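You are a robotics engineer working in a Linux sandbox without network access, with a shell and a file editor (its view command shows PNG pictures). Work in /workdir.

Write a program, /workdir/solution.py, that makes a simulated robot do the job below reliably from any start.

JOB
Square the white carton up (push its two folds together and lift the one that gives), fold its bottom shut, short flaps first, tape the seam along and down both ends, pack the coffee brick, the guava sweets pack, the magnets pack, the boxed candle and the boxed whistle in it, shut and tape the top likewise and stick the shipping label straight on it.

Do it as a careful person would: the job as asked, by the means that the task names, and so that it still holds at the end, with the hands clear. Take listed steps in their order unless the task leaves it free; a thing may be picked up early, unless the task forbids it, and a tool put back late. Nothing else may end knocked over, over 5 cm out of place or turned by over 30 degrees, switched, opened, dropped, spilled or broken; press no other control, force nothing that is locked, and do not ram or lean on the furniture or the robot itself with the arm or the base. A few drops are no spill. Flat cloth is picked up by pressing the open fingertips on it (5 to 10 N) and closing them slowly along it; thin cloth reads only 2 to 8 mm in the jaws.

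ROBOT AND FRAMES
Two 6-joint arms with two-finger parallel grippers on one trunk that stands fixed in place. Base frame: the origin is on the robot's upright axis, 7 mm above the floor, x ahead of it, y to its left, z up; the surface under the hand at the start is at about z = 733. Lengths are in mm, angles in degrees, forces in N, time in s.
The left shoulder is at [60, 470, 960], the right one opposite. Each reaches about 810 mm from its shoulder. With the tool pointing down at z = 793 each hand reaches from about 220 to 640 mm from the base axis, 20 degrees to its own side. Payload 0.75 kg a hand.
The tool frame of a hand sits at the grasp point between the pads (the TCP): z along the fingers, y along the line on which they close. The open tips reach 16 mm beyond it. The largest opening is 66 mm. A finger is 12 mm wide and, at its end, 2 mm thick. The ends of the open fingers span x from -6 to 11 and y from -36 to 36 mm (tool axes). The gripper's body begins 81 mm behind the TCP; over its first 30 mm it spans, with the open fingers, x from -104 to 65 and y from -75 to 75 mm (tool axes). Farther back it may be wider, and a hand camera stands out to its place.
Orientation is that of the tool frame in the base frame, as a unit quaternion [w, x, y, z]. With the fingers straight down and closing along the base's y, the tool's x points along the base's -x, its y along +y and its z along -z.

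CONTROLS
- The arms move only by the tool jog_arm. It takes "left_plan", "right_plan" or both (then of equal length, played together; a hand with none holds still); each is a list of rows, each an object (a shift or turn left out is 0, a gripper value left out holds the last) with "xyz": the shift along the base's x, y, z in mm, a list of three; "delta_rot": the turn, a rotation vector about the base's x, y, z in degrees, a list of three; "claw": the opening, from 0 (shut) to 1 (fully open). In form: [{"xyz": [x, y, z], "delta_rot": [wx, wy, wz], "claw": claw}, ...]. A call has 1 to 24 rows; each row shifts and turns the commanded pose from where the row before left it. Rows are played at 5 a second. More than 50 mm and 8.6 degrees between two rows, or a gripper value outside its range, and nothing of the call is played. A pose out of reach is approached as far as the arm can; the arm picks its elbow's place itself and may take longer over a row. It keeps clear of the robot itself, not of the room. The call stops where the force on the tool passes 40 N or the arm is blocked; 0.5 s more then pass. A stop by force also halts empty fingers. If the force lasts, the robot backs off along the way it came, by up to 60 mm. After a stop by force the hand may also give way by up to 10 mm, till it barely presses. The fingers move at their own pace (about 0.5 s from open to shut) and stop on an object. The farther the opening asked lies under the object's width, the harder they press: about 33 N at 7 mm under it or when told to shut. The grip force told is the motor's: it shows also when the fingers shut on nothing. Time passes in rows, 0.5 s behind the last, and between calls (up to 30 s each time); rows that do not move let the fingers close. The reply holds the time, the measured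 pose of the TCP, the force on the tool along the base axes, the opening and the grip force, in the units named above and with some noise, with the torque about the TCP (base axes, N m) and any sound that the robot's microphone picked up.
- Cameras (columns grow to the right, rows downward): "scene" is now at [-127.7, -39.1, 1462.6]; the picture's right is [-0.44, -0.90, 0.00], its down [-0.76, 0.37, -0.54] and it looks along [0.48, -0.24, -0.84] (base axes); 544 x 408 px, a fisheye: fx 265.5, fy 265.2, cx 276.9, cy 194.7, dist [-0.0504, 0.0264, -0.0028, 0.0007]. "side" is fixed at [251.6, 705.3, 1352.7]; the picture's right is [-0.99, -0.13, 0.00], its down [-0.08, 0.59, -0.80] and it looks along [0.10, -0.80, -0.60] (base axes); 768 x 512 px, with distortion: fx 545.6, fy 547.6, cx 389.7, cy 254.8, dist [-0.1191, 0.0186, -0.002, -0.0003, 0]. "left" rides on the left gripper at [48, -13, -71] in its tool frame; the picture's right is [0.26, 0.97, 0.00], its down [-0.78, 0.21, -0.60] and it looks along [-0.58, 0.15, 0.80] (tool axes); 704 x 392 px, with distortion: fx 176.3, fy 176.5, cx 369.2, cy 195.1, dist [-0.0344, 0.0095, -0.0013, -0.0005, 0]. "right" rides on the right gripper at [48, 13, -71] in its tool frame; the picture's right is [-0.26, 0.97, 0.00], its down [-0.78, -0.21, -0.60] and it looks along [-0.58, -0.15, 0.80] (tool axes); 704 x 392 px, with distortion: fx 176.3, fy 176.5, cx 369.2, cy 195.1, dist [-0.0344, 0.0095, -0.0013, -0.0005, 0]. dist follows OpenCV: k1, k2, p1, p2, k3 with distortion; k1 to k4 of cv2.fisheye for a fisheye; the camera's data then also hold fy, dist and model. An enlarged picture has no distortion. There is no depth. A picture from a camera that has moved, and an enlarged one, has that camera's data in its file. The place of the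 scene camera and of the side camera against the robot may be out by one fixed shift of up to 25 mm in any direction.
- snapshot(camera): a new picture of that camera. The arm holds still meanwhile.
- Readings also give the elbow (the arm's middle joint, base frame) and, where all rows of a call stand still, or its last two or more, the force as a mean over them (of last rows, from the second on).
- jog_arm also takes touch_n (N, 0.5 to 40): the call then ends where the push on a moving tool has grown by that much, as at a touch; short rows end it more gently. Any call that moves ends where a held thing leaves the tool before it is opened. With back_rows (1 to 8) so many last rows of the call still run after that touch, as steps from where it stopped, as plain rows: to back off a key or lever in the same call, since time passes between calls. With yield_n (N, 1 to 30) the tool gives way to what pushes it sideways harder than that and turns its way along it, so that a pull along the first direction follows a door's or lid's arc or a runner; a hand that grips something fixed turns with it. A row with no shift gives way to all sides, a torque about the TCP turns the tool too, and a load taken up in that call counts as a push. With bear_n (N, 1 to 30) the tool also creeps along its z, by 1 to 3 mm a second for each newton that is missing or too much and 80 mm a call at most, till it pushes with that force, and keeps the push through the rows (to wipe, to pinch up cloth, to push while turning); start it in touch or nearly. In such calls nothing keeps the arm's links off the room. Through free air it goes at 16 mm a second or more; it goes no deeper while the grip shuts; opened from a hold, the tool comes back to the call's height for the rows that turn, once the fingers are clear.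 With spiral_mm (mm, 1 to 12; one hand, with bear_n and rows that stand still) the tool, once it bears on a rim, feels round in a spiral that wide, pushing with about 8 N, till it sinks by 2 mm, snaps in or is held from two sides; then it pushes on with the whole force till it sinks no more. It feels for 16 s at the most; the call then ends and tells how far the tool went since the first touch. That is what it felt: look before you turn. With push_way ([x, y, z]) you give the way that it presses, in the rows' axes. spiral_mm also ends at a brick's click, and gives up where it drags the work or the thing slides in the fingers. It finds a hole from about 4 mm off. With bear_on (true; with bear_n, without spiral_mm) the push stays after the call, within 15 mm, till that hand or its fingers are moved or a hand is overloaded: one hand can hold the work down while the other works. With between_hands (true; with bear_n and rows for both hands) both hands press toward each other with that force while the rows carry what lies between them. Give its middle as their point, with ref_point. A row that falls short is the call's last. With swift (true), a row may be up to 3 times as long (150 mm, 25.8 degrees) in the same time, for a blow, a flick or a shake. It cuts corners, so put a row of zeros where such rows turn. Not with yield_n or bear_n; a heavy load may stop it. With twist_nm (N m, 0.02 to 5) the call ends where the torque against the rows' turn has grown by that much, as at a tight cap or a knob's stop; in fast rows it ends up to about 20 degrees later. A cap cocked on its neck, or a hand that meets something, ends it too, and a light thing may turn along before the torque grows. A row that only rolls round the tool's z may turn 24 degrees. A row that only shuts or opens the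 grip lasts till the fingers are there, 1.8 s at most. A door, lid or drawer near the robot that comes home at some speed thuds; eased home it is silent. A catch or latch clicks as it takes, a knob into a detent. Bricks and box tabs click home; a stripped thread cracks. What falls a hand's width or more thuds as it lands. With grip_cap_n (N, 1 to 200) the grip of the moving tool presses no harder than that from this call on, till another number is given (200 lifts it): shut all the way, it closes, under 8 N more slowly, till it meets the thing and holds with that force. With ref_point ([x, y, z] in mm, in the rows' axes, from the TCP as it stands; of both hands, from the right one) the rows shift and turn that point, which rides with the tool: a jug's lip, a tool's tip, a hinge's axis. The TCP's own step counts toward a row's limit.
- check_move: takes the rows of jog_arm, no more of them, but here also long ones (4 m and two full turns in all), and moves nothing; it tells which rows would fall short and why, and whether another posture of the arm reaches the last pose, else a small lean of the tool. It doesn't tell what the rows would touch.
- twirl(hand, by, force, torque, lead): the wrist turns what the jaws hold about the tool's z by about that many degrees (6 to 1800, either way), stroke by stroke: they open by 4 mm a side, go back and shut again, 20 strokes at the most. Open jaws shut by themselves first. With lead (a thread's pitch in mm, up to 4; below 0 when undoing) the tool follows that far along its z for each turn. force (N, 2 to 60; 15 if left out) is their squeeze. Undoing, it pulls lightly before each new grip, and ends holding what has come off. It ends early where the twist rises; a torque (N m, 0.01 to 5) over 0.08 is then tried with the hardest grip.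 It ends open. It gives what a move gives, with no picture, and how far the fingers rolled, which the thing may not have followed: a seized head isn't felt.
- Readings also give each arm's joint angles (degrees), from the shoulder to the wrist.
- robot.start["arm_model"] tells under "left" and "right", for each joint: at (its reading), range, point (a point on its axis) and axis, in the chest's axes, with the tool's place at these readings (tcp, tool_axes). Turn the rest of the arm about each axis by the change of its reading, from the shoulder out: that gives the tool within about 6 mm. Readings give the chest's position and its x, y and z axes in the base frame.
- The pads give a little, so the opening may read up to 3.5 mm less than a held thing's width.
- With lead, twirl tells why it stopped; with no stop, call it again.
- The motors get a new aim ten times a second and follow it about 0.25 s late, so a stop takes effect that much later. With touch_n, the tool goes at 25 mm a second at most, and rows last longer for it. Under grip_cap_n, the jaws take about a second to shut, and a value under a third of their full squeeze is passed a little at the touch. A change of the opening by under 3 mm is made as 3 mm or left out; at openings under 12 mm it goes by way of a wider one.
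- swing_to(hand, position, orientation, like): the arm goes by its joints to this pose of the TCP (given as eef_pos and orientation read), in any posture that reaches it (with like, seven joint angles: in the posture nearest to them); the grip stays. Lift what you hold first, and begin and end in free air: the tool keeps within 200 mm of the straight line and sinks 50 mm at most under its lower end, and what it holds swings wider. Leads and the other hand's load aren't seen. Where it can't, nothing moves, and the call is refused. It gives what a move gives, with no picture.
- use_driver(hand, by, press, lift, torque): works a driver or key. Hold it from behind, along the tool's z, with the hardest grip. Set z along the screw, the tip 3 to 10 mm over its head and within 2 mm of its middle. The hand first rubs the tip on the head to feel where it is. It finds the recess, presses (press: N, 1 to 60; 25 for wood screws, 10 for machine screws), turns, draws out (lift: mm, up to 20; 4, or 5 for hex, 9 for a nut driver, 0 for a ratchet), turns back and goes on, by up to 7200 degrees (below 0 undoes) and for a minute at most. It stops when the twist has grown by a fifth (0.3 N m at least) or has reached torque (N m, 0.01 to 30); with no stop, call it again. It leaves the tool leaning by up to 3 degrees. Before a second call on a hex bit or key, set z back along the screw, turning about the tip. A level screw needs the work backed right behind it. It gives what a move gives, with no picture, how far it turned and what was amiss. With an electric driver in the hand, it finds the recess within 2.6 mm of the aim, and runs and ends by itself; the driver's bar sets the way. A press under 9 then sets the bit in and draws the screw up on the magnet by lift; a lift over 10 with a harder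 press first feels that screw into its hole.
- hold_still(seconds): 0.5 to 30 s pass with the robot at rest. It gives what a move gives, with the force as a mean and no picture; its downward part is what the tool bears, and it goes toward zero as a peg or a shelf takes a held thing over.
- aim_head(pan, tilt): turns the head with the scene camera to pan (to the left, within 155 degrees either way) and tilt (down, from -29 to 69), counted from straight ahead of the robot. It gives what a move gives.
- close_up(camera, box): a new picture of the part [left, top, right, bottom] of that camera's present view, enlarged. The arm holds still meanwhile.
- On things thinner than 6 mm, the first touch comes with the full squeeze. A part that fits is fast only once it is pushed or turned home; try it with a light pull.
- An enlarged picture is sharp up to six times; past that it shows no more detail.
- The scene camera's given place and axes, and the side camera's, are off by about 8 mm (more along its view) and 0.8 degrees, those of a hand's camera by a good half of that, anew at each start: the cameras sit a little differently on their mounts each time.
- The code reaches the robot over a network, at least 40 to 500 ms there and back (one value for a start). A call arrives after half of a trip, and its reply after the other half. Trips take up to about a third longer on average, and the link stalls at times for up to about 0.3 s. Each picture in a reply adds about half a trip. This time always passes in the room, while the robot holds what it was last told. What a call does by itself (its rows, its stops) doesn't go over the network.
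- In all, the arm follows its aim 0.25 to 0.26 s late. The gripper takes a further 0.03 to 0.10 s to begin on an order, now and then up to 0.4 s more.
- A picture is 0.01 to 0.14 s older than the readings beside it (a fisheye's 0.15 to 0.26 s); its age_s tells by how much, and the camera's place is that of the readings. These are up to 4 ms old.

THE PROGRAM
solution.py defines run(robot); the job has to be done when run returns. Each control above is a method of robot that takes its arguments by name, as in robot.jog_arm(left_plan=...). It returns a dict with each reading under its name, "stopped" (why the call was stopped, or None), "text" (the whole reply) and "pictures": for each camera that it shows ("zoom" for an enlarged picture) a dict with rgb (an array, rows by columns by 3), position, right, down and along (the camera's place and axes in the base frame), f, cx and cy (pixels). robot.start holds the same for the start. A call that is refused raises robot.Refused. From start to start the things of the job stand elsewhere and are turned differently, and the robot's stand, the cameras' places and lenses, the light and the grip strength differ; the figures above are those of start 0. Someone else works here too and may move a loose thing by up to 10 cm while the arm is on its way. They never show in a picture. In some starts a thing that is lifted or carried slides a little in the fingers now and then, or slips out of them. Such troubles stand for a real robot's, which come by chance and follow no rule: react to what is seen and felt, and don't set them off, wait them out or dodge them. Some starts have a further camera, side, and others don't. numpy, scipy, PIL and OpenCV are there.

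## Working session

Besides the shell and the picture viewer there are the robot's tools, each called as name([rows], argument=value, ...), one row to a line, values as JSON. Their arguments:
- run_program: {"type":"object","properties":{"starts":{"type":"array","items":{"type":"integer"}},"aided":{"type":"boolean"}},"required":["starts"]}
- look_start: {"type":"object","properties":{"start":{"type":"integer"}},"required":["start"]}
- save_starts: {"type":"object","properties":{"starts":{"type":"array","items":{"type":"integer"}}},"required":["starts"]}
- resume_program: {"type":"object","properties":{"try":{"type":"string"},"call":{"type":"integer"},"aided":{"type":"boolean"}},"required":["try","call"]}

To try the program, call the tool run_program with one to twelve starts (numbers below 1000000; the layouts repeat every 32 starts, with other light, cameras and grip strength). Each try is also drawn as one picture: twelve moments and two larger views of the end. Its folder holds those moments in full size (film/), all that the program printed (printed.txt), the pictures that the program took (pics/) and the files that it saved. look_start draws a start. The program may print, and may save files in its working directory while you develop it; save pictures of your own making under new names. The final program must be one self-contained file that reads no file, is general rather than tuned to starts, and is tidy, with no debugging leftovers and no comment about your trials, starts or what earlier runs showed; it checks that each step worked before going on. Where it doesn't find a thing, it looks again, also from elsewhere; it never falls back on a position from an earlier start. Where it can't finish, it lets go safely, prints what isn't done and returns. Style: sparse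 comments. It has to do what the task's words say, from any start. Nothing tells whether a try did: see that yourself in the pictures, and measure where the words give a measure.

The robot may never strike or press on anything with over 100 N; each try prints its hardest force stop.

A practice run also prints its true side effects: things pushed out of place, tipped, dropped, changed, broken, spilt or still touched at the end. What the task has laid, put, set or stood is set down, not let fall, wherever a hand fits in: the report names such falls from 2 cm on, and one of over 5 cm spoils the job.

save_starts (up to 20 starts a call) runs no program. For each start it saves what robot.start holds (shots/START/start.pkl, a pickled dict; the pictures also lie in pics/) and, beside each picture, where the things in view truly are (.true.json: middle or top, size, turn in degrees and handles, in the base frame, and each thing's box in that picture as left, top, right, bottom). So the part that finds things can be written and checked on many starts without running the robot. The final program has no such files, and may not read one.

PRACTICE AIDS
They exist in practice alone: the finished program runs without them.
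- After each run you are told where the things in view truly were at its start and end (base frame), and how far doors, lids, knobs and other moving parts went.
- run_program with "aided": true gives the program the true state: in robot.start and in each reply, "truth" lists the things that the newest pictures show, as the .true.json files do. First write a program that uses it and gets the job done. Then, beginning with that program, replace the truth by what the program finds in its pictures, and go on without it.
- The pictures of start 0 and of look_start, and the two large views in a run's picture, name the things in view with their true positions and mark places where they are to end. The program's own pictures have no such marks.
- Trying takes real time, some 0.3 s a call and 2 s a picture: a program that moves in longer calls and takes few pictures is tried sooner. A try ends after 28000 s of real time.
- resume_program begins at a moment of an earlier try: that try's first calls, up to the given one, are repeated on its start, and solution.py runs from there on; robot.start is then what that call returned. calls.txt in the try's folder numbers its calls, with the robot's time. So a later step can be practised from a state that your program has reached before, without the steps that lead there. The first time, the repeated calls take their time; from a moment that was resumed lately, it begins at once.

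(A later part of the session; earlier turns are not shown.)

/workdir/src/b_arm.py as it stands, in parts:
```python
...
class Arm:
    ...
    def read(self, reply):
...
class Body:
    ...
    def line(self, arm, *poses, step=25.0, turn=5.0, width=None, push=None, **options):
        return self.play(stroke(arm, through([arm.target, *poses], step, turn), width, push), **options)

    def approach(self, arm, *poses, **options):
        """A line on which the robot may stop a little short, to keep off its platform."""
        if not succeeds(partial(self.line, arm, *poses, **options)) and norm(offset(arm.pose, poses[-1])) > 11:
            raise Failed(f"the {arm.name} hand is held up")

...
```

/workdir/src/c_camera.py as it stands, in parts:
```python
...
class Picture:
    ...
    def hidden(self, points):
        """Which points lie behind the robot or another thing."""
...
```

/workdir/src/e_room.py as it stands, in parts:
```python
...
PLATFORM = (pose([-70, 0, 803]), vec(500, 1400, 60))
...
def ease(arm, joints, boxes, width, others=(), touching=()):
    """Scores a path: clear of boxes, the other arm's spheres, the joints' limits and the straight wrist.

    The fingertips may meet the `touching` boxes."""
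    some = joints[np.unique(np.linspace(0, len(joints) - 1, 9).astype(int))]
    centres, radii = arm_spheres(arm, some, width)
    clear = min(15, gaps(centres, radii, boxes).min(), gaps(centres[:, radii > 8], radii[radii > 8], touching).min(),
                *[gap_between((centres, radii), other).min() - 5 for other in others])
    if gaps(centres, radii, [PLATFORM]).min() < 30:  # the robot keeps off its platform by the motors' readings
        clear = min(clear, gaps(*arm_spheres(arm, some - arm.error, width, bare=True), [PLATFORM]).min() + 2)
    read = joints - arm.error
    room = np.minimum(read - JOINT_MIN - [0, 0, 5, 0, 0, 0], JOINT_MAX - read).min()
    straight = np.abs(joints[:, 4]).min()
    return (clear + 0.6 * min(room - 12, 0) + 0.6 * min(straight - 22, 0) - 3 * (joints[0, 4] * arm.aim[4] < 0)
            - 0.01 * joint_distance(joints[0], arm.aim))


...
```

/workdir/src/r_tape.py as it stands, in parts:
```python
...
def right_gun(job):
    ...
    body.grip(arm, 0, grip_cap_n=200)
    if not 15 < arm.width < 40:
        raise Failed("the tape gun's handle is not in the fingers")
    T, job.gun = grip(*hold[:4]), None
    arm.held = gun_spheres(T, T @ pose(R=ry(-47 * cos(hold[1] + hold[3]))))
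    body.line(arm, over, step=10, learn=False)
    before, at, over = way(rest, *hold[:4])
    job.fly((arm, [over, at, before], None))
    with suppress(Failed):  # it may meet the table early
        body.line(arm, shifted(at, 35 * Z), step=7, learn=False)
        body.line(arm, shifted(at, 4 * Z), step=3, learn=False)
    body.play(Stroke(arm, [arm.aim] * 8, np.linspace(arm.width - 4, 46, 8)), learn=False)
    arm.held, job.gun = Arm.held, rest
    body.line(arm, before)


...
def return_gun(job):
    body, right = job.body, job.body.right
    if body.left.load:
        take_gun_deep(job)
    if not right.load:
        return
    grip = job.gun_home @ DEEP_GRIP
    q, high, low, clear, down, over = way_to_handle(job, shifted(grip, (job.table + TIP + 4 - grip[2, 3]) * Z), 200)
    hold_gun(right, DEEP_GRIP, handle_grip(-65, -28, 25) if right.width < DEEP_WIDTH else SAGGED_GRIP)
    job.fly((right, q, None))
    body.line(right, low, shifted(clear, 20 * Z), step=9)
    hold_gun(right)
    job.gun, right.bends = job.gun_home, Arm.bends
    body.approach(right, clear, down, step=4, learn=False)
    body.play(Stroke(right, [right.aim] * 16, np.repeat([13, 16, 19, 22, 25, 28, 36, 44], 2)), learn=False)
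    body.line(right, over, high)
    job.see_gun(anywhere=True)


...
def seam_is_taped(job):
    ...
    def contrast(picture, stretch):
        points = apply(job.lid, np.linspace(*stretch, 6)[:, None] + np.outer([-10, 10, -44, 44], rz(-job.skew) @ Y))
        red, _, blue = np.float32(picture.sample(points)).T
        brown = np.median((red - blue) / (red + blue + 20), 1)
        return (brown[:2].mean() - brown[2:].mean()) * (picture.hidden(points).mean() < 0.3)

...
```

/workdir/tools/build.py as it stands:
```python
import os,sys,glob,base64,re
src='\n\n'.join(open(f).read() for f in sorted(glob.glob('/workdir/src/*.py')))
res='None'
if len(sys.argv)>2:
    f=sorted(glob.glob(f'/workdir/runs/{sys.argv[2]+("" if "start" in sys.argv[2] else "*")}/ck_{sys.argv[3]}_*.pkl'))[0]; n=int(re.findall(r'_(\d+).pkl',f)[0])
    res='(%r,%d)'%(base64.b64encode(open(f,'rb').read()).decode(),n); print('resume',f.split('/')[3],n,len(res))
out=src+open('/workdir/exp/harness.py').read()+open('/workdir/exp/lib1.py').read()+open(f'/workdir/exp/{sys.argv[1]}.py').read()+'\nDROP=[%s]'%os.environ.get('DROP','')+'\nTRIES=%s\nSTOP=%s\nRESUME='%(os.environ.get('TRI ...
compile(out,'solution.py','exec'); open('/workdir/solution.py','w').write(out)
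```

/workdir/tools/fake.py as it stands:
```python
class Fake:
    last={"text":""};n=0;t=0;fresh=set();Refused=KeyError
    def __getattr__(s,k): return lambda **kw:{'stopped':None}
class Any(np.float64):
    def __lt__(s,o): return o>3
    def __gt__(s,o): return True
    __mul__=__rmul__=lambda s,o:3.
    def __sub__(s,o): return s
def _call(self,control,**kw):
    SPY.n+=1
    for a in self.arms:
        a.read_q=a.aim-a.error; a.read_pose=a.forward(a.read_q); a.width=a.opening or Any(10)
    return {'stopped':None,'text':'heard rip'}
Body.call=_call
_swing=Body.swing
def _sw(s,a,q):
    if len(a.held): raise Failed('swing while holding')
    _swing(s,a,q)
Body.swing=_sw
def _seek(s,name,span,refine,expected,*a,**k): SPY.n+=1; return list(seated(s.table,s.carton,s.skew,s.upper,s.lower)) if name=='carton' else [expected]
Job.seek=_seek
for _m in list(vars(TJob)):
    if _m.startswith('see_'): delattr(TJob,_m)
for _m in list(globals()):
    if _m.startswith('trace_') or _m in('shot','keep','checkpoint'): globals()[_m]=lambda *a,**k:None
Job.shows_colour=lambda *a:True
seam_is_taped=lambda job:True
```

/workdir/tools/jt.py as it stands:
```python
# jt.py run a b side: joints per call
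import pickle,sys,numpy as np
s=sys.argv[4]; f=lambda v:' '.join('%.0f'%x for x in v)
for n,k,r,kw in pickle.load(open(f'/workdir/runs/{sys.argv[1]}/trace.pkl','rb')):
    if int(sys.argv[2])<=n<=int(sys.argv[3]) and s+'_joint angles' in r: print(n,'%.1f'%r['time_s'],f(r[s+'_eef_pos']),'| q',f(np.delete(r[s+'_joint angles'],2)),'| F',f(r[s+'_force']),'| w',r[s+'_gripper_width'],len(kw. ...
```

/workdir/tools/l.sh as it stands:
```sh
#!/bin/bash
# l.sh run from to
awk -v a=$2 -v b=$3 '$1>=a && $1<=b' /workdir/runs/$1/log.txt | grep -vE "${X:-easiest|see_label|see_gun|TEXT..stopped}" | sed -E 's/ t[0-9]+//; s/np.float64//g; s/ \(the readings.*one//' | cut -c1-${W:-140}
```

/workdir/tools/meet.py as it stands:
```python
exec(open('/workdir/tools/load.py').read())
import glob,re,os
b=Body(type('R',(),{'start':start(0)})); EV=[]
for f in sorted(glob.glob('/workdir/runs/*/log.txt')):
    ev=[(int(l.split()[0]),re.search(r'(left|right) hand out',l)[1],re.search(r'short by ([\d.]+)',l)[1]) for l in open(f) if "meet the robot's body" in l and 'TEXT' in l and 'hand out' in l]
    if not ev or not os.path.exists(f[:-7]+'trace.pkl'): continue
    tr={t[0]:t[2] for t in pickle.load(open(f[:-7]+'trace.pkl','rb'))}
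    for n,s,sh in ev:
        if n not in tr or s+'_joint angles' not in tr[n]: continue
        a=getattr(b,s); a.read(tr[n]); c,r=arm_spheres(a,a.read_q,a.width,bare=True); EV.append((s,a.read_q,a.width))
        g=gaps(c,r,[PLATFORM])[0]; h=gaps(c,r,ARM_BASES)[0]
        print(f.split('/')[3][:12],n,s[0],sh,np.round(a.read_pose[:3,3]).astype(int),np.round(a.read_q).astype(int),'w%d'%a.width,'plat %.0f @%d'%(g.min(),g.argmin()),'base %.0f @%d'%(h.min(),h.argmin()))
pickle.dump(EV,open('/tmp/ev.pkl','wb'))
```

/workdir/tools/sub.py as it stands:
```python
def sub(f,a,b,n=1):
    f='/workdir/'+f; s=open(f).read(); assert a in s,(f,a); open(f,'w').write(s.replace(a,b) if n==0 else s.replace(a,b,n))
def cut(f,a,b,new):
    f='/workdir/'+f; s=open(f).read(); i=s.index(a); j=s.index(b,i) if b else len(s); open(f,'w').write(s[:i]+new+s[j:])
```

View /workdir/view/m.png

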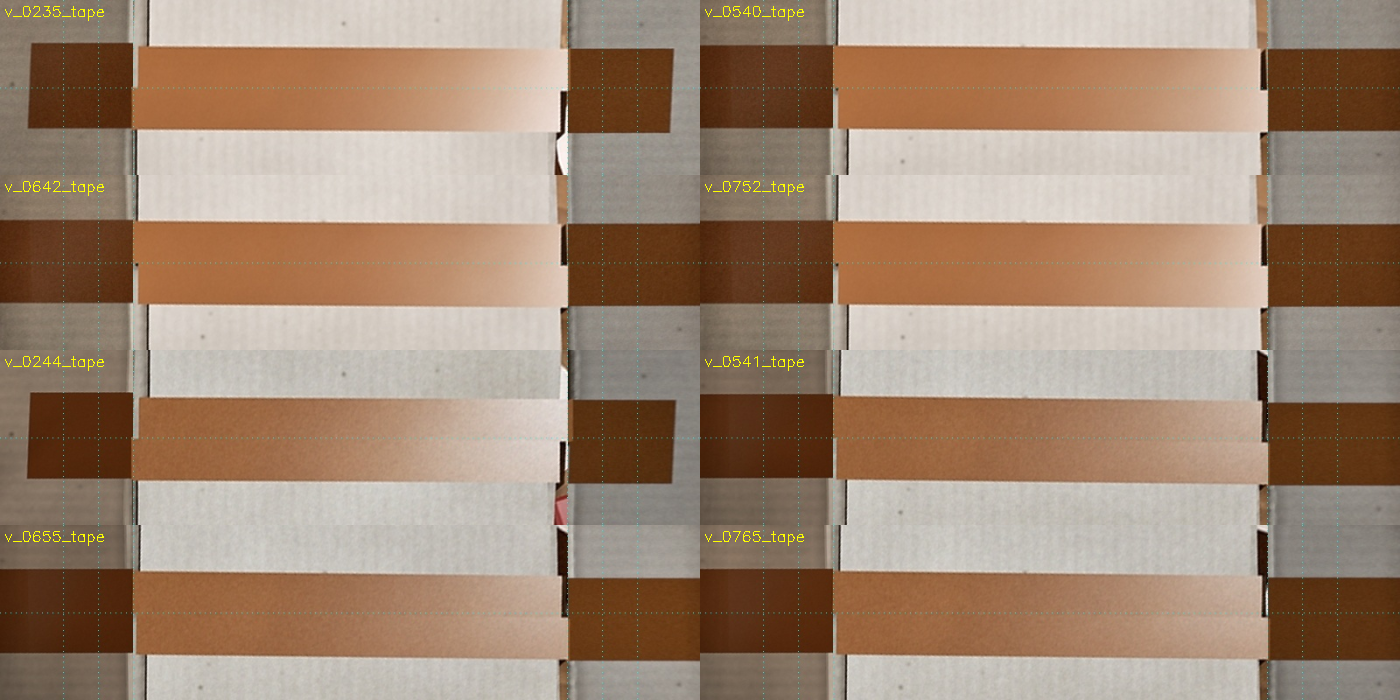

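```bash
cd /workdir && X=zzz W=220 tools/l.sh 118_start114 532 540; grep -n "def hidden" -A18 src/c_camera.py; sed -n 112,171p src/g_sight.py; for f in runs/11[78]*/log.txt; do grep " tape (" $f | sed -n 2p | cut -c1-190; done | head -20
```

```text
534 see_gun 127/133 ?
534 easiest left (0, -25) 14.39 (43 23 95 46 46 -82) 
534 easiest right (0, -25) 12.59 (-10 8 118 -135 -65 63) 
537 see_carton 60/68 at (391 -179 108) err (1 0 0 0) skew -1 (89 88 89 89) W88 B[90? 90 90? 90?] T[90 90 90 90]
540 tape (9 15 19 23 27 31 33 34 37 37 38 38 0 0 16 23) (0 0 0 0 0 0 0 0 0 0 0 0 0 0 35 33) (0 0 0 0 0 0 0 0 0 0 0 0 50 51 0 0)
540 TROUBLE the tape does not cover the seam and both ends tape_seam:2706
48:    def hidden(self, points):
49-        """Which points lie behind the robot or another thing."""
50-        rays = points.reshape(-1, 3) - self.eye
51-        length = norm(rays, axis=1)[:, None]
52-        centres, radii = self.spheres[0] - self.eye, self.spheres[1]
53-        distance = norm(centres, axis=1)
54-        along = np.float32(rays / length) @ np.float32(centres.T)
55-        hidden = ((along > np.sqrt(np.abs(distance**2 - radii**2))) & (along + radii / 2 < length) & (distance > radii + 12)).any(1)
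56-        for T, size in self.boxes:
57-            hidden |= block(size, "", piece=9999).hit(T, self.eye, rays)[0] < 0.995
58-        return hidden.reshape(points.shape[:-1])
59-
60-    def sample(self, points, image=None):
61-        uv = np.clip(self.project(points), -1e4, 1e4).astype(np.float32)
62-        return cv2.remap(self.rgb if image is None else image, uv[..., 0], uv[..., 1], cv2.INTER_CUBIC)
63-
64-
65-class Plan:
66-    """A grid on a level plane, for views from straight above."""
def lying(C):
    return abs(C[2, 2]) < 0.5


def sealed(folds):
    """Only flaps that are known to be taped down are given a fold of exactly 90."""
    return bool(np.all(folds == 90))


def skewed(C, skew, to):
    return C @ ground_frame(np.eye(4), skew) @ inv(ground_frame(np.eye(4), to)) if lying(C) else C


def seated(height, C, skew, upper, lower):
    """The state of a carton that rests at this height. Its upper end is the one that faces up or the robot."""
    if C[2, 2] < C[2, 1]:
        C, skew, upper, lower = C @ pose(R=rx(180)), -skew, lower[[0, 3, 2, 1]], 45 * np.round(upper[[0, 3, 2, 1]] / 45)
    return shifted(C, (height - lowest(carton_boxes(C, 0 * upper, lower, skew))) * Z), skew, upper, lower


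def fit_carton(pictures, C, skew, upper, lower, shift=14, turn=4, bend=6):
    """Pose, skew and folds of the carton on the table near these."""
    def state(x):
        return nudged(skewed(C, skew, skew + x[3]), vec(*x[:2], 0, 0, 0, x[2])), skew + x[3], upper + x[4:] * (not sealed(upper))

    def model(x):
        T, skew, upper = state(x)
        return [part for part, _ in carton_boxes(T, upper, lower, skew)] + [T] * sealed(upper)

    upper = upper * (upper > 8)
    loose = np.where((upper > 15) & (np.abs(upper - 90) > 3), bend, 1.0) if skew < 80 else [0.1] * 4
    spread = [shift, shift, turn, 0.1 if skew > 85 else bend if lying(C) else 1.5, *loose]
    x, found, seen = fit(pictures, CARTON_SOLIDS + [SEAM_TAPE] * sealed(upper), model, spread)
    return *state(x), lower, found, seen


def fit_flaps(pictures, C, skew, upper, lower):
    """As fit_carton, for flaps that may stand at any angle."""
    best = fit_carton(pictures, *fit_carton(pictures, C, skew, upper, lower)[:4])
    for k, proof in ((1, 6), (3, 3), (0, 3), (2, 3)) if best[1] < 45 and not sealed(upper) else ():
        if k % 2 and not lying(C) or best[2][1::2].max() < 25:
            other = best_fit(fit_carton(pictures, *best[:2], np.where(np.arange(4) == k, fold, best[2]), lower, bend=12)
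                             for fold in (0, 45, 90 if k % 2 else 95))
            best = other if merit(other) > merit(best) + proof else best
    return best


def search_carton(pictures, C, skew, upper, lower):
    """As fit_flaps, for a carton that has been pushed about, has toppled or has sunk together."""
    table = lowest(carton_boxes(C, 0 * upper, lower, skew))
    states = [seated(table, C @ pose(R=rx(roll)), skew, upper, lower) for roll in (0, 90, -90) if abs(skew) < 15 or not roll]
    if lying(C) and upper[1] < 30:
        states += [(skewed(C, skew, to), to, upper * (to < 45), lower) for to in (FLAT, 60, 30, 4) if abs(to - skew) > 5]
    for reach, step, turns in (50, 50, [0]), (180, 60, (-40, -20, 0, 20, 40)):
        moves = itertools.product(*[range(-reach, reach + 1, step)] * 2, [0], [0], [0], turns)
        fits = sorted((fit_carton(pictures, nudged(T, move), *shape, 25, 10, 10) for move in moves for T, *shape in states), key=merit)
        best = fit_flaps(pictures, *best_fit(fit_carton(pictures, *rough[:4]) for rough in fits[-6:])[:4])
        if best[4] > 0.66 * best[5]:
            break
    return best
636 t1214 tape (32 33 35 37 37 37 38 39 39 39 38 38 0 0 19 24) (28 29 30 32 33 34 35 34 31 26 19 13 0 0 44 40) (37 38 35 33 34 33 31 31 25 0 0 0 50 49 0 0)
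692 t1417 tape (12 17 21 25 27 30 34 35 37 38 38 39 0 0 16 23) (1 2 4 7 13 21 27 30 34 40 42 43 0 0 43 36) (41 42 43 44 42 42 40 40 0 0 0 0 45 46 0 0)
673 t1513 tape (42 42 42 42 41 41 41 40 39 37 35 32 0 0 39 38) (1 10 13 15 18 23 29 34 38 40 40 40 0 0 45 45) (45 45 45 45 45 44 44 42 40 0 0 0 49 50 0 0)
602 t1476 tape (30 33 35 36 38 38 39 39 40 41 40 40 0 0 19 26) (-3 28 28 30 31 31 30 26 24 25 29 35 0 0 41 34) (44 45 45 45 45 44 42 42 40 38 35 24 53 50 0 0)
608 t1255 tape (18 22 26 30 33 35 37 38 38 39 39 40 0 0 17 26) (0 2 1 3 14 18 26 37 40 43 43 44 0 0 38 32) (42 43 43 44 43 42 41 39 24 24 0 0 50 51 0 0)
659 t1223 tape (37 38 39 39 40 41 41 42 41 40 40 38 0 0 19 26) (-10 30 31 32 34 35 36 35 34 35 35 36 0 0 40 34) (44 45 45 45 44 43 42 41 40 35 0 0 46 46 0 0)
620 t1319 tape (11 16 20 24 27 31 33 35 36 37 37 38 0 0 16 24) (3 7 10 13 20 28 32 34 38 42 43 43 0 0 41 34) (42 42 43 44 43 42 41 40 0 0 0 0 49 49 0 0)
540 t1056 tape (9 15 19 23 27 31 33 34 37 37 38 38 0 0 16 23) (0 0 0 0 0 0 0 0 0 0 0 0 0 0 35 33) (0 0 0 0 0 0 0 0 0 0 0 0 50 51 0 0)
540 t1075 tape (17 19 22 23 27 29 32 33 35 36 37 38 0 0 22 28) (0 0 0 0 0 0 0 0 0 0 0 0 0 0 49 45) (0 0 0 0 0 0 0 0 0 0 0 0 51 50 0 0)
546 t1170 tape (24 28 32 32 35 36 38 38 38 40 40 40 0 0 23 27) (26 28 28 28 29 29 30 30 33 35 17 12 0 0 45 42) (37 38 0 0 0 0 0 0 0 0 0 0 52 50 0 0)
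630 t1205 tape (20 21 23 24 26 28 30 32 34 36 37 38 0 0 22 30) (0 0 0 0 0 0 0 0 0 0 0 0 0 0 44 44) (0 0 0 0 0 0 0 0 0 0 0 0 49 49 0 0)
561 t1321 tape (22 26 29 32 35 36 38 38 39 39 40 41 0 0 18 26) (7 22 25 32 30 37 40 26 22 25 34 37 0 0 35 31) (42 43 44 45 44 44 42 0 0 0 0 0 51 48 0 0)
588 t1167 tape (23 27 31 34 35 37 38 38 38 40 40 40 0 0 19 28) (32 32 33 34 34 35 37 34 34 42 41 41 0 0 44 45) (34 36 39 39 41 43 44 44 43 22 11 0 50 50 0 0)
549 t1099 tape (17 18 19 22 23 26 29 32 34 35 36 37 0 0 20 27) (7 10 12 15 19 24 30 33 34 35 37 41 0 0 37 32) (41 42 43 43 43 42 41 40 38 34 33 28 51 50 0 0)
681 t1424 tape (37 37 37 38 39 40 39 39 38 37 35 33 0 0 35 33) (0 0 0 0 0 0 0 0 0 0 0 0 0 0 45 42) (0 0 0 0 0 0 0 0 0 0 0 0 45 45 0 0)
541 t1107 tape (10 12 16 19 22 25 28 32 34 35 37 37 0 0 23 30) (0 0 0 0 0 0 0 0 0 0 0 0 0 0 46 39) (0 0 0 0 0 0 0 0 0 0 0 0 54 52 0 0)
652 t1232 tape (31 34 36 37 38 38 39 39 40 40 40 39 0 0 18 25) (25 28 30 31 35 38 32 26 25 25 30 24 0 0 39 33) (43 44 45 45 44 43 41 40 0 0 0 0 49 49 0 0)
627 t1264 tape (25 29 32 34 36 37 38 38 39 39 40 40 0 0 17 24) (24 24 23 24 23 21 18 15 11 7 3 2 0 0 34 31) (44 43 43 43 42 42 41 40 40 39 40 40 50 51 0 0)
```

```bash
cd /workdir; grep -n "plan left\|plan aside\|plan drag" runs/118_start116/log.txt | cut -c1-170; X="see_label|see_gun|see_carton|magnets|easiest" W=170 tools/l.sh 118_start116 325 440 | head -40; python3 tools/meet.py | grep 118_; grep -n "" runs/118_start116/log.txt | grep "TROUBLE" | head -2 | cut -c1-200
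```

```text
14:45 t90 plan left []
122:329 t707 plan aside coffee br left (0, 30, 0, -12, 11) (224 313) (325 415)
132:344 t734 plan aside coffee br left (0, 30, 0.2, -12, 11) (224 313) (325 415)
142:358 t761 plan aside coffee br left (180, 30, 0, 12, -11) (224 313) (325 415)
152:372 t788 plan aside coffee br left (180, 30, 0.2, 12, -11) (224 313) (325 415)
163:393 t820 plan aside coffee br left (180, -30, 0, -12, -11) (224 313) (340 430)
173:407 t849 plan aside coffee br left (180, 15, 0.2, 12, -11) (224 313) (325 415)
184:425 t879 plan aside coffee br left (0, 30, -0.2, -12, 11) (225 313) (325 415)
327 boxed whistle  in K (-40 37 -29) want (-40 33 -20) yaw 5.02 tilt 0 e (1 -1 -3 0 0 0) 53.40 carton (-1 1 0)
329 plan aside coffee br left (0, 30, 0, -12, 11) (224 313) (325 415)
333 see_thing 50/50 coffee br (-0 0 0; 0.1) (55 36)
334 TEXT ["left hand out of reach, approached as far as the arm can: row 2 (row 2: the arm would meet the robot's body; short by 8.0 mm and 0.0 degrees)"]
334 TROUBLE a move was out of reach fill:2715>pack_one:2555>move_aside:2507>pick:2380>line:394>move:333
343 see_thing 21/21 coffee br (-0 0 0; 0.1) (55 36)
344 plan aside coffee br left (0, 30, 0.2, -12, 11) (224 313) (325 415)
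347 see_thing 52/52 coffee br (-0 0 -0; 0.2) (55 36)
348 TEXT ["left hand out of reach, approached as far as the arm can: row 3 (row 3: the arm would meet the robot's body; short by 11.0 mm and 0.0 degrees)"]
348 TROUBLE a move was out of reach fill:2715>pack_one:2555>move_aside:2507>pick:2380>line:394>move:333
357 see_thing 21/21 coffee br (-0 0 0; 0.2) (55 36)
358 plan aside coffee br left (180, 30, 0, 12, -11) (224 313) (325 415)
361 see_thing 41/42 coffee br (-0 0 0; 0.2) (55 36)
362 TEXT ["left hand out of reach, approached as far as the arm can: row 3 (row 3: the arm would meet the robot's body; short by 4.0 mm and 0.0 degrees)"]
362 TROUBLE a move was out of reach fill:2715>pack_one:2555>move_aside:2507>pick:2380>line:394>move:333
371 see_thing 21/21 coffee br (-0 0 0; 0.2) (55 36)
372 plan aside coffee br left (180, 30, 0.2, 12, -11) (224 313) (325 415)
375 see_thing 41/43 coffee br (-0 0 0; 0.2) (55 36)
382 see_thing 39/42 coffee br (0 0 -0; -0.3) (55 36)
383 TEXT ["left hand out of reach, approached as far as the arm can: row 1 (row 1: the arm would meet the robot's body; short by 7.0 mm and 0.0 degrees)"]
383 TROUBLE the left hand is held up fill:2715>pack_one:2555>move_aside:2507>pick:2384>approach:399
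392 see_thing 21/21 coffee br (-0 0 0; -0.1) (55 36)
393 plan aside coffee br left (180, -30, 0, -12, -11) (224 313) (340 430)
396 see_thing 45/45 coffee br (-0 0 -0; -0.2) (55 36)
397 TEXT ["left hand out of reach, approached as far as the arm can: row 3 (row 3: the arm would meet the robot's body; short by 10.0 mm and 0.0 degrees)"]
397 TROUBLE a move was out of reach fill:2715>pack_one:2555>move_aside:2507>pick:2380>line:394>move:333
406 see_thing 21/21 coffee br (-0 0 0; -0.2) (55 36)
407 plan aside coffee br left (180, 15, 0.2, 12, -11) (224 313) (325 415)
410 see_thing 45/45 coffee br (-0 0 0; -0.2) (55 36)
414 see_thing 44/45 coffee br (-0 0 0; -0.2) (55 36)
415 TEXT ["left hand out of reach, approached as far as the arm can: row 1 (row 1: the arm would meet the robot's body; short by 5.0 mm and 0.0 degrees)"]
415 TROUBLE the left hand is held up fill:2715>pack_one:2555>move_aside:2507>pick:2384>approach:399
424 see_thing 21/21 coffee br (-0 0 0; -0.2) (55 36)
425 plan aside coffee br left (0, 30, -0.2, -12, 11) (225 313) (325 415)
428 see_thing 46/46 coffee br (-0 0 0; -0.2) (55 36)
429 TEXT ["left hand out of reach, approached as far as the arm can: row 1 (row 1: the arm would meet the robot's body; short by 6.0 mm and 0.0 degrees)"]
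429 TROUBLE a move was out of reach fill:2715>pack_one:2555>move_aside:2507>pick:2380>line:394>move:333
438 see_thing 21/21 coffee br (-0 0 0; -0.2) (55 36)
440 GAVE UP Failed('a move was out of reach') main:2978>attempt:2775>attempt:2771>fill:2715>pack_one:2555>move_aside:2507>pick:2380>line:394>move:333
440 END real 1411
118_start116 334 l 8.0 [220 311 825] [ 18   5 145  42  50  58] w66 plat 1 @3 base 24 @37
118_start116 348 l 11.0 [222 332 816] [ 13   7 146  41  50  54] w66 plat 2 @5 base 24 @37
118_start116 362 l 4.0 [225 315 810] [ 50  20 125  -8  68 -32] w66 plat 2 @24 base 60 @49
118_start116 383 l 7.0 [226 336 808] [ 47  19 128 -10  66 -34] w66 plat 3 @24 base 54 @21
118_start116 397 l 10.0 [221 310 814] [  18    8  145   44   48 -125] w66 plat 1 @22 base 25 @32
118_start116 415 l 5.0 [224 336 804] [ 41  11 136  -3  53 -43] w66 plat 1 @24 base 49 @29
118_start116 429 l 6.0 [220 292 832] [ 22   5 143  43  50  62] w66 plat 1 @1 base 33 @37
125:334 t724 TROUBLE a move was out of reach fill:2715>pack_one:2555>move_aside:2507>pick:2380>line:394>move:333
135:348 t751 TROUBLE a move was out of reach fill:2715>pack_one:2555>move_aside:2507>pick:2380>line:394>move:333
```

```bash
cd /workdir && python3 tools/jt.py 118_start115 228 233 right; W=200 X=zz tools/l.sh 118_start125 1184 1191; python3 tools/jt.py 118_start125 1186 1191 right; python3 tools/jt.py 118_start117 228 240 right | tail -8
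```

```text
228 466.6 391 -392 964 | q 1 2 109 -158 -76 -24 | F 1 -1 -2 | w 11.5 2
229 471.6 392 -392 784 | q 6 21 122 -160 -40 -26 | F 1 0 -1 | w 11.5 22
230 473.8 389 -393 761 | q 6 25 122 -159 -37 -28 | F 0 -0 5 | w 11.5 8
231 474.8 388 -388 762 | q 6 24 122 -158 -37 -28 | F -1 0 7 | w 22.3 17
232 476.4 388 -388 762 | q 6 24 122 -158 -37 -28 | F -1 0 6 | w 22.6 0
233 477.9 388 -388 762 | q 6 24 122 -158 -37 -28 | F -2 -0 6 | w 22.6 0
1184 TEXT ['heard: snap']
1184 aim (132 -5 -42) read (134 -3 -45) true (139 0 -50) F (13 -3 -7) 11.50 (-1 1 -1)
1185 aim (161 -5 70) read (162 -5 70) true (170 -3 67) F (8 -5 -4) 11.50 (-1 1 -1)
1186 easiest right (-12,) 12.67 (20 10 99 159 -66 -10) 
1190 TEXT ['stopped in row 6 (right hand): the force on the tool passed its limit at 42 N']
1190 TROUBLE the right hand is held up tape_seam:2702>return_gun:2260>approach:399
1186 2403.5 368 -22 1129 | q 73 14 97 77 -60 -73 | F 2 8 -4 | w 11.5 0
1187 2409.2 519 -456 1081 | q 21 5 96 124 -68 -26 | F 1 0 -2 | w 11.2 24
1188 2411.6 482 -387 969 | q 20 10 97 158 -66 -8 | F -0 0 -1 | w 11.2 9
1189 2416.9 483 -385 786 | q 16 29 106 162 -39 -7 | F -5 -1 8 | w 11.2 22
1190 2418.7 485 -385 785 | q 16 29 106 163 -39 -8 | F -1 -1 0 | w 11.2 8
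1191 2420.3 484 -385 785 | q 16 29 106 162 -39 -8 | F -1 -1 5 | w 11.2 0
228 497.3 374 -412 971 | q 26 -3 115 154 -75 24 | F 5 2 -3 | w 11.9 24
229 498.6 368 -412 963 | q 24 -3 115 158 -74 27 | F 4 1 -3 | w 11.9 3
230 503.7 362 -409 781 | q 19 18 129 159 -37 32 | F 1 2 -0 | w 11.9 22
231 506.0 360 -412 760 | q 19 21 130 157 -33 34 | F -1 1 2 | w 11.9 8
232 511.3 361 -424 763 | q 17 21 130 156 -34 34 | F -5 -15 22 | w 41.0 17
233 514.0 366 -413 963 | q 24 -4 116 158 -74 28 | F 1 1 -4 | w 44.0 10
235 520.0 470 -347 1292 | q 3 -6 117 -31 -75 2 | F 5 2 0 | w 65.9 24
236 523.9 371 -392 1003 | q -8 -8 118 -141 -75 -14 | F 4 -0 -1 | w 65.9 16
```

```bash
cd /workdir && grep -h -A4 "plan drag" runs/*/log.txt | grep "plan drag" | cut -c1-140; cat > /tmp/p.py <<'E'
exec(open('/workdir/tools/sub.py').read())
sub('src/r_tape.py','(picture.hidden(points).mean() < 0.3)','(picture.hidden(points + 8 * Z).mean() < 0.3)')
sub('src/r_tape.py','''    body.approach(right, clear, down, step=4, learn=False)
''','''    with suppress(Failed):  # it may meet the table early
        body.line(right, clear, down, step=4, learn=False)
''')
sub('src/e_room.py','[PLATFORM]).min() + 2)','[PLATFORM]).min() - 5)')
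E
python3 /tmp/p.py; SHOW="plan drag" python3 tools/dryall.py 20 1044 2068 3092 1034 2058 1053 1036 1047 1050
```

```text
69 t135 plan drag guava swe left (668 188) (array([-97.9,  50.2,   0. ]), 180, 42, 0)
69 t135 plan drag guava swe left (668 188) (array([-97.9,  50.2,   0. ]), 180, 42, 0)
104 t182 plan drag boxed can left (657 111) (array([-87.6, -66.5,   0. ]), 180, 24, 36)
374 t717 plan drag coffee br right (760 -486) raking (-91 -63 0) -35 (180, 42, 48)
409 t751 plan drag coffee br right (770 -445) raking (-22 45 0) -35 (0, 12, -48)
478 t874 plan drag coffee br right (776 -461) raking (-66 -88 0) 35 (0, 24, 48)
521 t932 plan drag coffee br right (771 -471) raking (-74 81 0) -35 (180, 33, -48)
65 t134 plan drag guava swe left (667 189) raking (-98 50 0) -70 (180, 42, 0)
70 t144 plan drag magnets p right (643 -86) raking (13 -48 0) -35 (0, 12, 36)
20: 453c drag coffee br left (221 313) pressing (50 -3 0) 0 (0, 0, 0); 1044: 460c drag coffee br left (223 307) pressing (50 -3 0) 0 (0, 0, -5); 2068: 454c drag coffee br left (222 312) pressing (50 -3 0) 0 (0, 0, 0); 3092: 461c drag coffee br left (223 306) pressing (50 -3 0) 0 (0, 10, 0); 1034: 527c; 2058: 515c; 1053: 458c; 1036: 515c fold2-9; 1047: 455c drag guava swe left (661 193) raking (-99 49 0) -70 (0, 42, 12); 1050: 457c; 
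```

```bash
cd /workdir && STOP=2 TRIES=7 python3 tools/build.py full
```

```text
(no output)
```

run_program(starts=[116,148], aided=true)

```text
start 116: the program ran to its end; ended at 111 s after 59 calls; force stops 0; side effects: none; picture: runs/119_start116/film.png
truly, at the start (base frame, mm): white carton middle [378.0, 31.0, 735.0], turned -87.0 degrees; coffee brick middle [221.0, 313.0, 751.0], turned -93.0 degrees; white carton inside top [333.0, 28.0, 822.0], turned -87.0 degrees; guava sweets pack middle [391.0, 402.0, 748.0], turned 105.0 degrees; magnets pack middle [347.0, 297.0, 745.0], turned -7.0 degrees; boxed candle middle [566.0, 318.0, 752.0], turned -45.0 degrees; boxed whistle middle [580.0, 218.0, 750.0], turned -71.0 degrees; shipping label middle [600.0, -158.0, 808.0], turned -68.0 degrees; white carton back bottom flap middle [293.0, -144.0, 745.0], turned to 0.0 degrees (shut 90.0, open 0.0); white carton front bottom flap middle [284.0, 26.0, 735.0], turned to 0.0 degrees (shut 90.0, open 0.0); white carton left bottom flap middle [286.0, 61.0, 742.0], turned to 0.0 degrees (shut 90.0, open 0.0); white carton back wall middle [387.0, -139.0, 745.0], turned to 178.0 degrees (shut 90.0, open 0.0); white carton left wall middle [376.0, 66.0, 742.0], turned to 2.0 degrees (shut 90.0, open 0.0); white carton back top flap middle [481.0, -134.0, 745.0], turned to 0.0 degrees (shut 90.0, open 0.0); white carton front top flap middle [472.0, 36.0, 735.0], turned to 0.0 degrees (shut 90.0, open 0.0); white carton left top flap middle [466.0, 71.0, 742.0], turned to 0.0 degrees (shut 90.0, open 0.0)
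truly, at the end (base frame, mm): white carton middle [378.0, 31.0, 735.0], turned -87.0 degrees; coffee brick middle [268.0, 312.0, 751.0], turned -93.0 degrees; white carton inside top [333.0, 28.0, 822.0], turned -87.0 degrees; guava sweets pack middle [391.0, 402.0, 748.0], turned 105.0 degrees; magnets pack middle [347.0, 297.0, 745.0], turned -7.0 degrees; boxed candle middle [566.0, 318.0, 752.0], turned -45.0 degrees; boxed whistle middle [580.0, 218.0, 750.0], turned -71.0 degrees; shipping label middle [600.0, -158.0, 808.0], turned -68.0 degrees; white carton left bottom flap middle [286.0, 61.0, 742.0], turned to 0.0 degrees (shut 90.0, open 0.0); white carton left wall middle [376.0, 66.0, 742.0], turned to 2.0 degrees (shut 90.0, open 0.0); white carton front bottom flap middle [284.0, 26.0, 735.0], turned to 0.0 degrees (shut 90.0, open 0.0); white carton left top flap middle [466.0, 71.0, 742.0], turned to 0.0 degrees (shut 90.0, open 0.0); white carton front top flap middle [472.0, 36.0, 735.0], turned to 0.0 degrees (shut 90.0, open 0.0); red tape gun middle [495.0, -353.0, 762.0], turned -6.0 degrees
truly, parts that move: white carton back bottom flap turns from 90 (shut) to 0 (open) degrees: 0 at the start, 0 to 0 on the way, 0 at the end; white carton front bottom flap turns from 90 (shut) to 0 (open) degrees: 0 at the start, 0 to 0 on the way, 0 at the end; white carton left bottom flap turns from 90 (shut) to 0 (open) degrees: 0 at the start, 0 to 0 on the way, 0 at the end; white carton back wall turns from 90 (shut) to 0 (open) degrees: 178 at the start, 178 to 178 on the way, 178 at the end; white carton left wall turns from 90 (shut) to 0 (open) degrees: 2 at the start, 2 to 2 on the way, 2 at the end; white carton back top flap turns from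 90 (shut) to 0 (open) degrees: 0 at the start, 0 to 0 on the way, 0 at the end; white carton front top flap turns from 90 (shut) to 0 (open) degrees: 0 at the start, 0 to 0 on the way, 0 at the end; white carton left top flap turns from 90 (shut) to 0 (open) degrees: 0 at the start, 0 to 0 on the way, 0 at the end

start 148: the program ran to its end; ended at 89 s after 46 calls; force stops 0; side effects: none; picture: runs/119_start148/film.png
truly, at the start (base frame, mm): white carton middle [378.0, 31.0, 746.0], turned -87.0 degrees; coffee brick middle [221.0, 313.0, 763.0], turned -93.0 degrees; white carton inside top [333.0, 28.0, 833.0], turned -87.0 degrees; guava sweets pack middle [391.0, 402.0, 760.0], turned 105.0 degrees; magnets pack middle [347.0, 297.0, 757.0], turned -7.0 degrees; boxed candle middle [566.0, 318.0, 764.0], turned -45.0 degrees; boxed whistle middle [580.0, 218.0, 762.0], turned -71.0 degrees; shipping label middle [600.0, -158.0, 820.0], turned -68.0 degrees; white carton left wall middle [376.0, 66.0, 753.0], turned to 2.0 degrees (shut 90.0, open 0.0); white carton front bottom flap middle [284.0, 26.0, 746.0], turned to 0.0 degrees (shut 90.0, open 0.0); white carton left bottom flap middle [286.0, 61.0, 753.0], turned to 0.0 degrees (shut 90.0, open 0.0); white carton back wall middle [387.0, -139.0, 756.0], turned to 178.0 degrees (shut 90.0, open 0.0); white carton back bottom flap middle [293.0, -144.0, 756.0], turned to 0.0 degrees (shut 90.0, open 0.0); white carton front top flap middle [472.0, 36.0, 746.0], turned to 0.0 degrees (shut 90.0, open 0.0); white carton left top flap middle [466.0, 71.0, 753.0], turned to 0.0 degrees (shut 90.0, open 0.0); white carton back top flap middle [481.0, -134.0, 756.0], turned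 to 0.0 degrees (shut 90.0, open 0.0)
truly, at the end (base frame, mm): white carton middle [378.0, 31.0, 746.0], turned -87.0 degrees; coffee brick middle [221.0, 313.0, 763.0], turned -93.0 degrees; white carton inside top [333.0, 28.0, 833.0], turned -87.0 degrees; guava sweets pack middle [391.0, 402.0, 760.0], turned 105.0 degrees; magnets pack middle [347.0, 297.0, 757.0], turned -7.0 degrees; boxed candle middle [566.0, 318.0, 764.0], turned -45.0 degrees; boxed whistle middle [580.0, 218.0, 762.0], turned -71.0 degrees; shipping label middle [600.0, -158.0, 820.0], turned -68.0 degrees; red tape gun middle [495.0, -353.0, 774.0], turned -6.0 degrees
truly, parts that move: white carton left wall turns from 90 (shut) to 0 (open) degrees: 2 at the start, 2 to 2 on the way, 2 at the end; white carton front bottom flap turns from 90 (shut) to 0 (open) degrees: 0 at the start, 0 to 0 on the way, 0 at the end; white carton left bottom flap turns from 90 (shut) to 0 (open) degrees: 0 at the start, 0 to 0 on the way, 0 at the end; white carton back wall turns from 90 (shut) to 0 (open) degrees: 178 at the start, 178 to 178 on the way, 178 at the end; white carton back bottom flap turns from 90 (shut) to 0 (open) degrees: 0 at the start, 0 to 0 on the way, 0 at the end; white carton front top flap turns from 90 (shut) to 0 (open) degrees: 0 at the start, 0 to 0 on the way, 0 at the end; white carton left top flap turns from 90 (shut) to 0 (open) degrees: 0 at the start, 0 to 0 on the way, 0 at the end; white carton back top flap turns from 90 (shut) to 0 (open) degrees: 0 at the start, 0 to 0 on the way, 0 at the end
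```

```bash
cd /workdir && ls runs | tail -5 && wc -l src/*.py && cat tools/t.sh && cat tools/final.py && tail -30 runs/119_start148/log.txt | cut -c1-220
```

```text
118_start125
118_start126
118_start138
119_start116
119_start148
   129 src/a_geometry.py
   300 src/b_arm.py
    82 src/c_camera.py
   156 src/d_calib.py
   214 src/e_room.py
   166 src/f_fit.py
   171 src/g_sight.py
    54 src/l_places.py
   246 src/m_job.py
   108 src/n_square.py
   188 src/o_carry.py
   114 src/p_flaps.py
   340 src/r_tape.py
   262 src/s_pack.py
    95 src/t_label.py
   140 src/u_main.py
  2765 total
#!/bin/bash
for d in /workdir/runs/$1_start*; do o=$(grep "TROUBLE\|GAVE" $d/log.txt | sed -E 's/ t[0-9]+ TROUBLE//; s/; the commanded pose is now the measured one//; s/:[0-9]+//g; s/>line>move//' | cut -c1-${W:-150}); [ -n "$o" ] && echo "== ${d##*start}" && echo "$o"; done
# strips the dev calls and writes the final solution.py
import glob,re
src='\n\n'.join(open(f).read() for f in sorted(glob.glob('/workdir/src/*.py')))
src=re.sub(r'^ +(log|keep|shot|trace_\w+)\(.*\n','',src,flags=re.M)
compile(src,'solution.py','exec'); open('/workdir/solution.py','w').write(src); print(src.count('\n'),'lines')
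32 t66 calib 741.77 [258, 223, 216, 83, 279, 360, 163, 117, 122, 107, 374, 289] [0.4 0.5 0.4 0.9 0.5 0.5 0.4 0.5 0.6 0.7 0.5 0.4 0.9 0.8] [10.9 -3.4 -6.8 -0.9  0.6 -0.3] [-0.1 -0.1  0.5  0.6 -2.   3.1] [-1.6 -0.3  0.7  2
36 t66 leaflet 62.00 62.00 (216 218 134)
37 t66 see_carton 75/77 at (384 -55 93) err (2 -1 -2 -1) skew 88 (0 0 0 0) W2? B[0? 0? 0? 0?] T[0? 0? 0? 0?]
38 t66 see_label 34/34 (2 -3 -3; -0.4)
39 t66 see_gun 121/133 (0 -3 -4; -0.2)
40 t66 see_thing 24/24 coffee br (3 0 -3; -0.4) (55 36)
41 t66 see_thing 51/51 guava swe (5 -1 -3; -0.0) (50 30)
42 t66 see_thing 45/48 boxed can (5 -2 -3; 0.2) (40 38)
43 t66 see_thing 29/29 boxed whi (3 -2 -3; -0.0) (45 34)
44 t66 see_thing 37/39 magnets p (4 -0 -3; -0.4) (50 24)
44 t66 gauge [ 2.3  1.2 -3.3] -0.36 worst 0.85
44 t66 plan {'squaring': (366, -40, 78), 'work': (335, -110, 112.28571428571429), 'packing': (335, 15.0, 97)}
45 t81 CHECKPOINT survey real 96
45 t81 plan left []
46 t89 CHECKPOINT room real 109
46 t89 END real 109
```

```bash
cd /workdir && TRIES=7 python3 tools/build.py full && cat exp/full.py | head -60
```

```text
CK='survey room square stand fold1 tape1 flip pack fold2 tape2 label tidy'.split()
def main(robot,st):
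    if st is None:
        b=Body(robot); job=TJob(b,calibrate(b)); k=-1
    else: b,job,k=st
    for k in range(k+1,STOP):
        try: attempt(job,list(STEPS.values())[k],TRIES)
        except Failed: give_up(job); raise
        if not k: gauge(job); log('plan',job.places)
        checkpoint(CK[k],(b,job,k))
```

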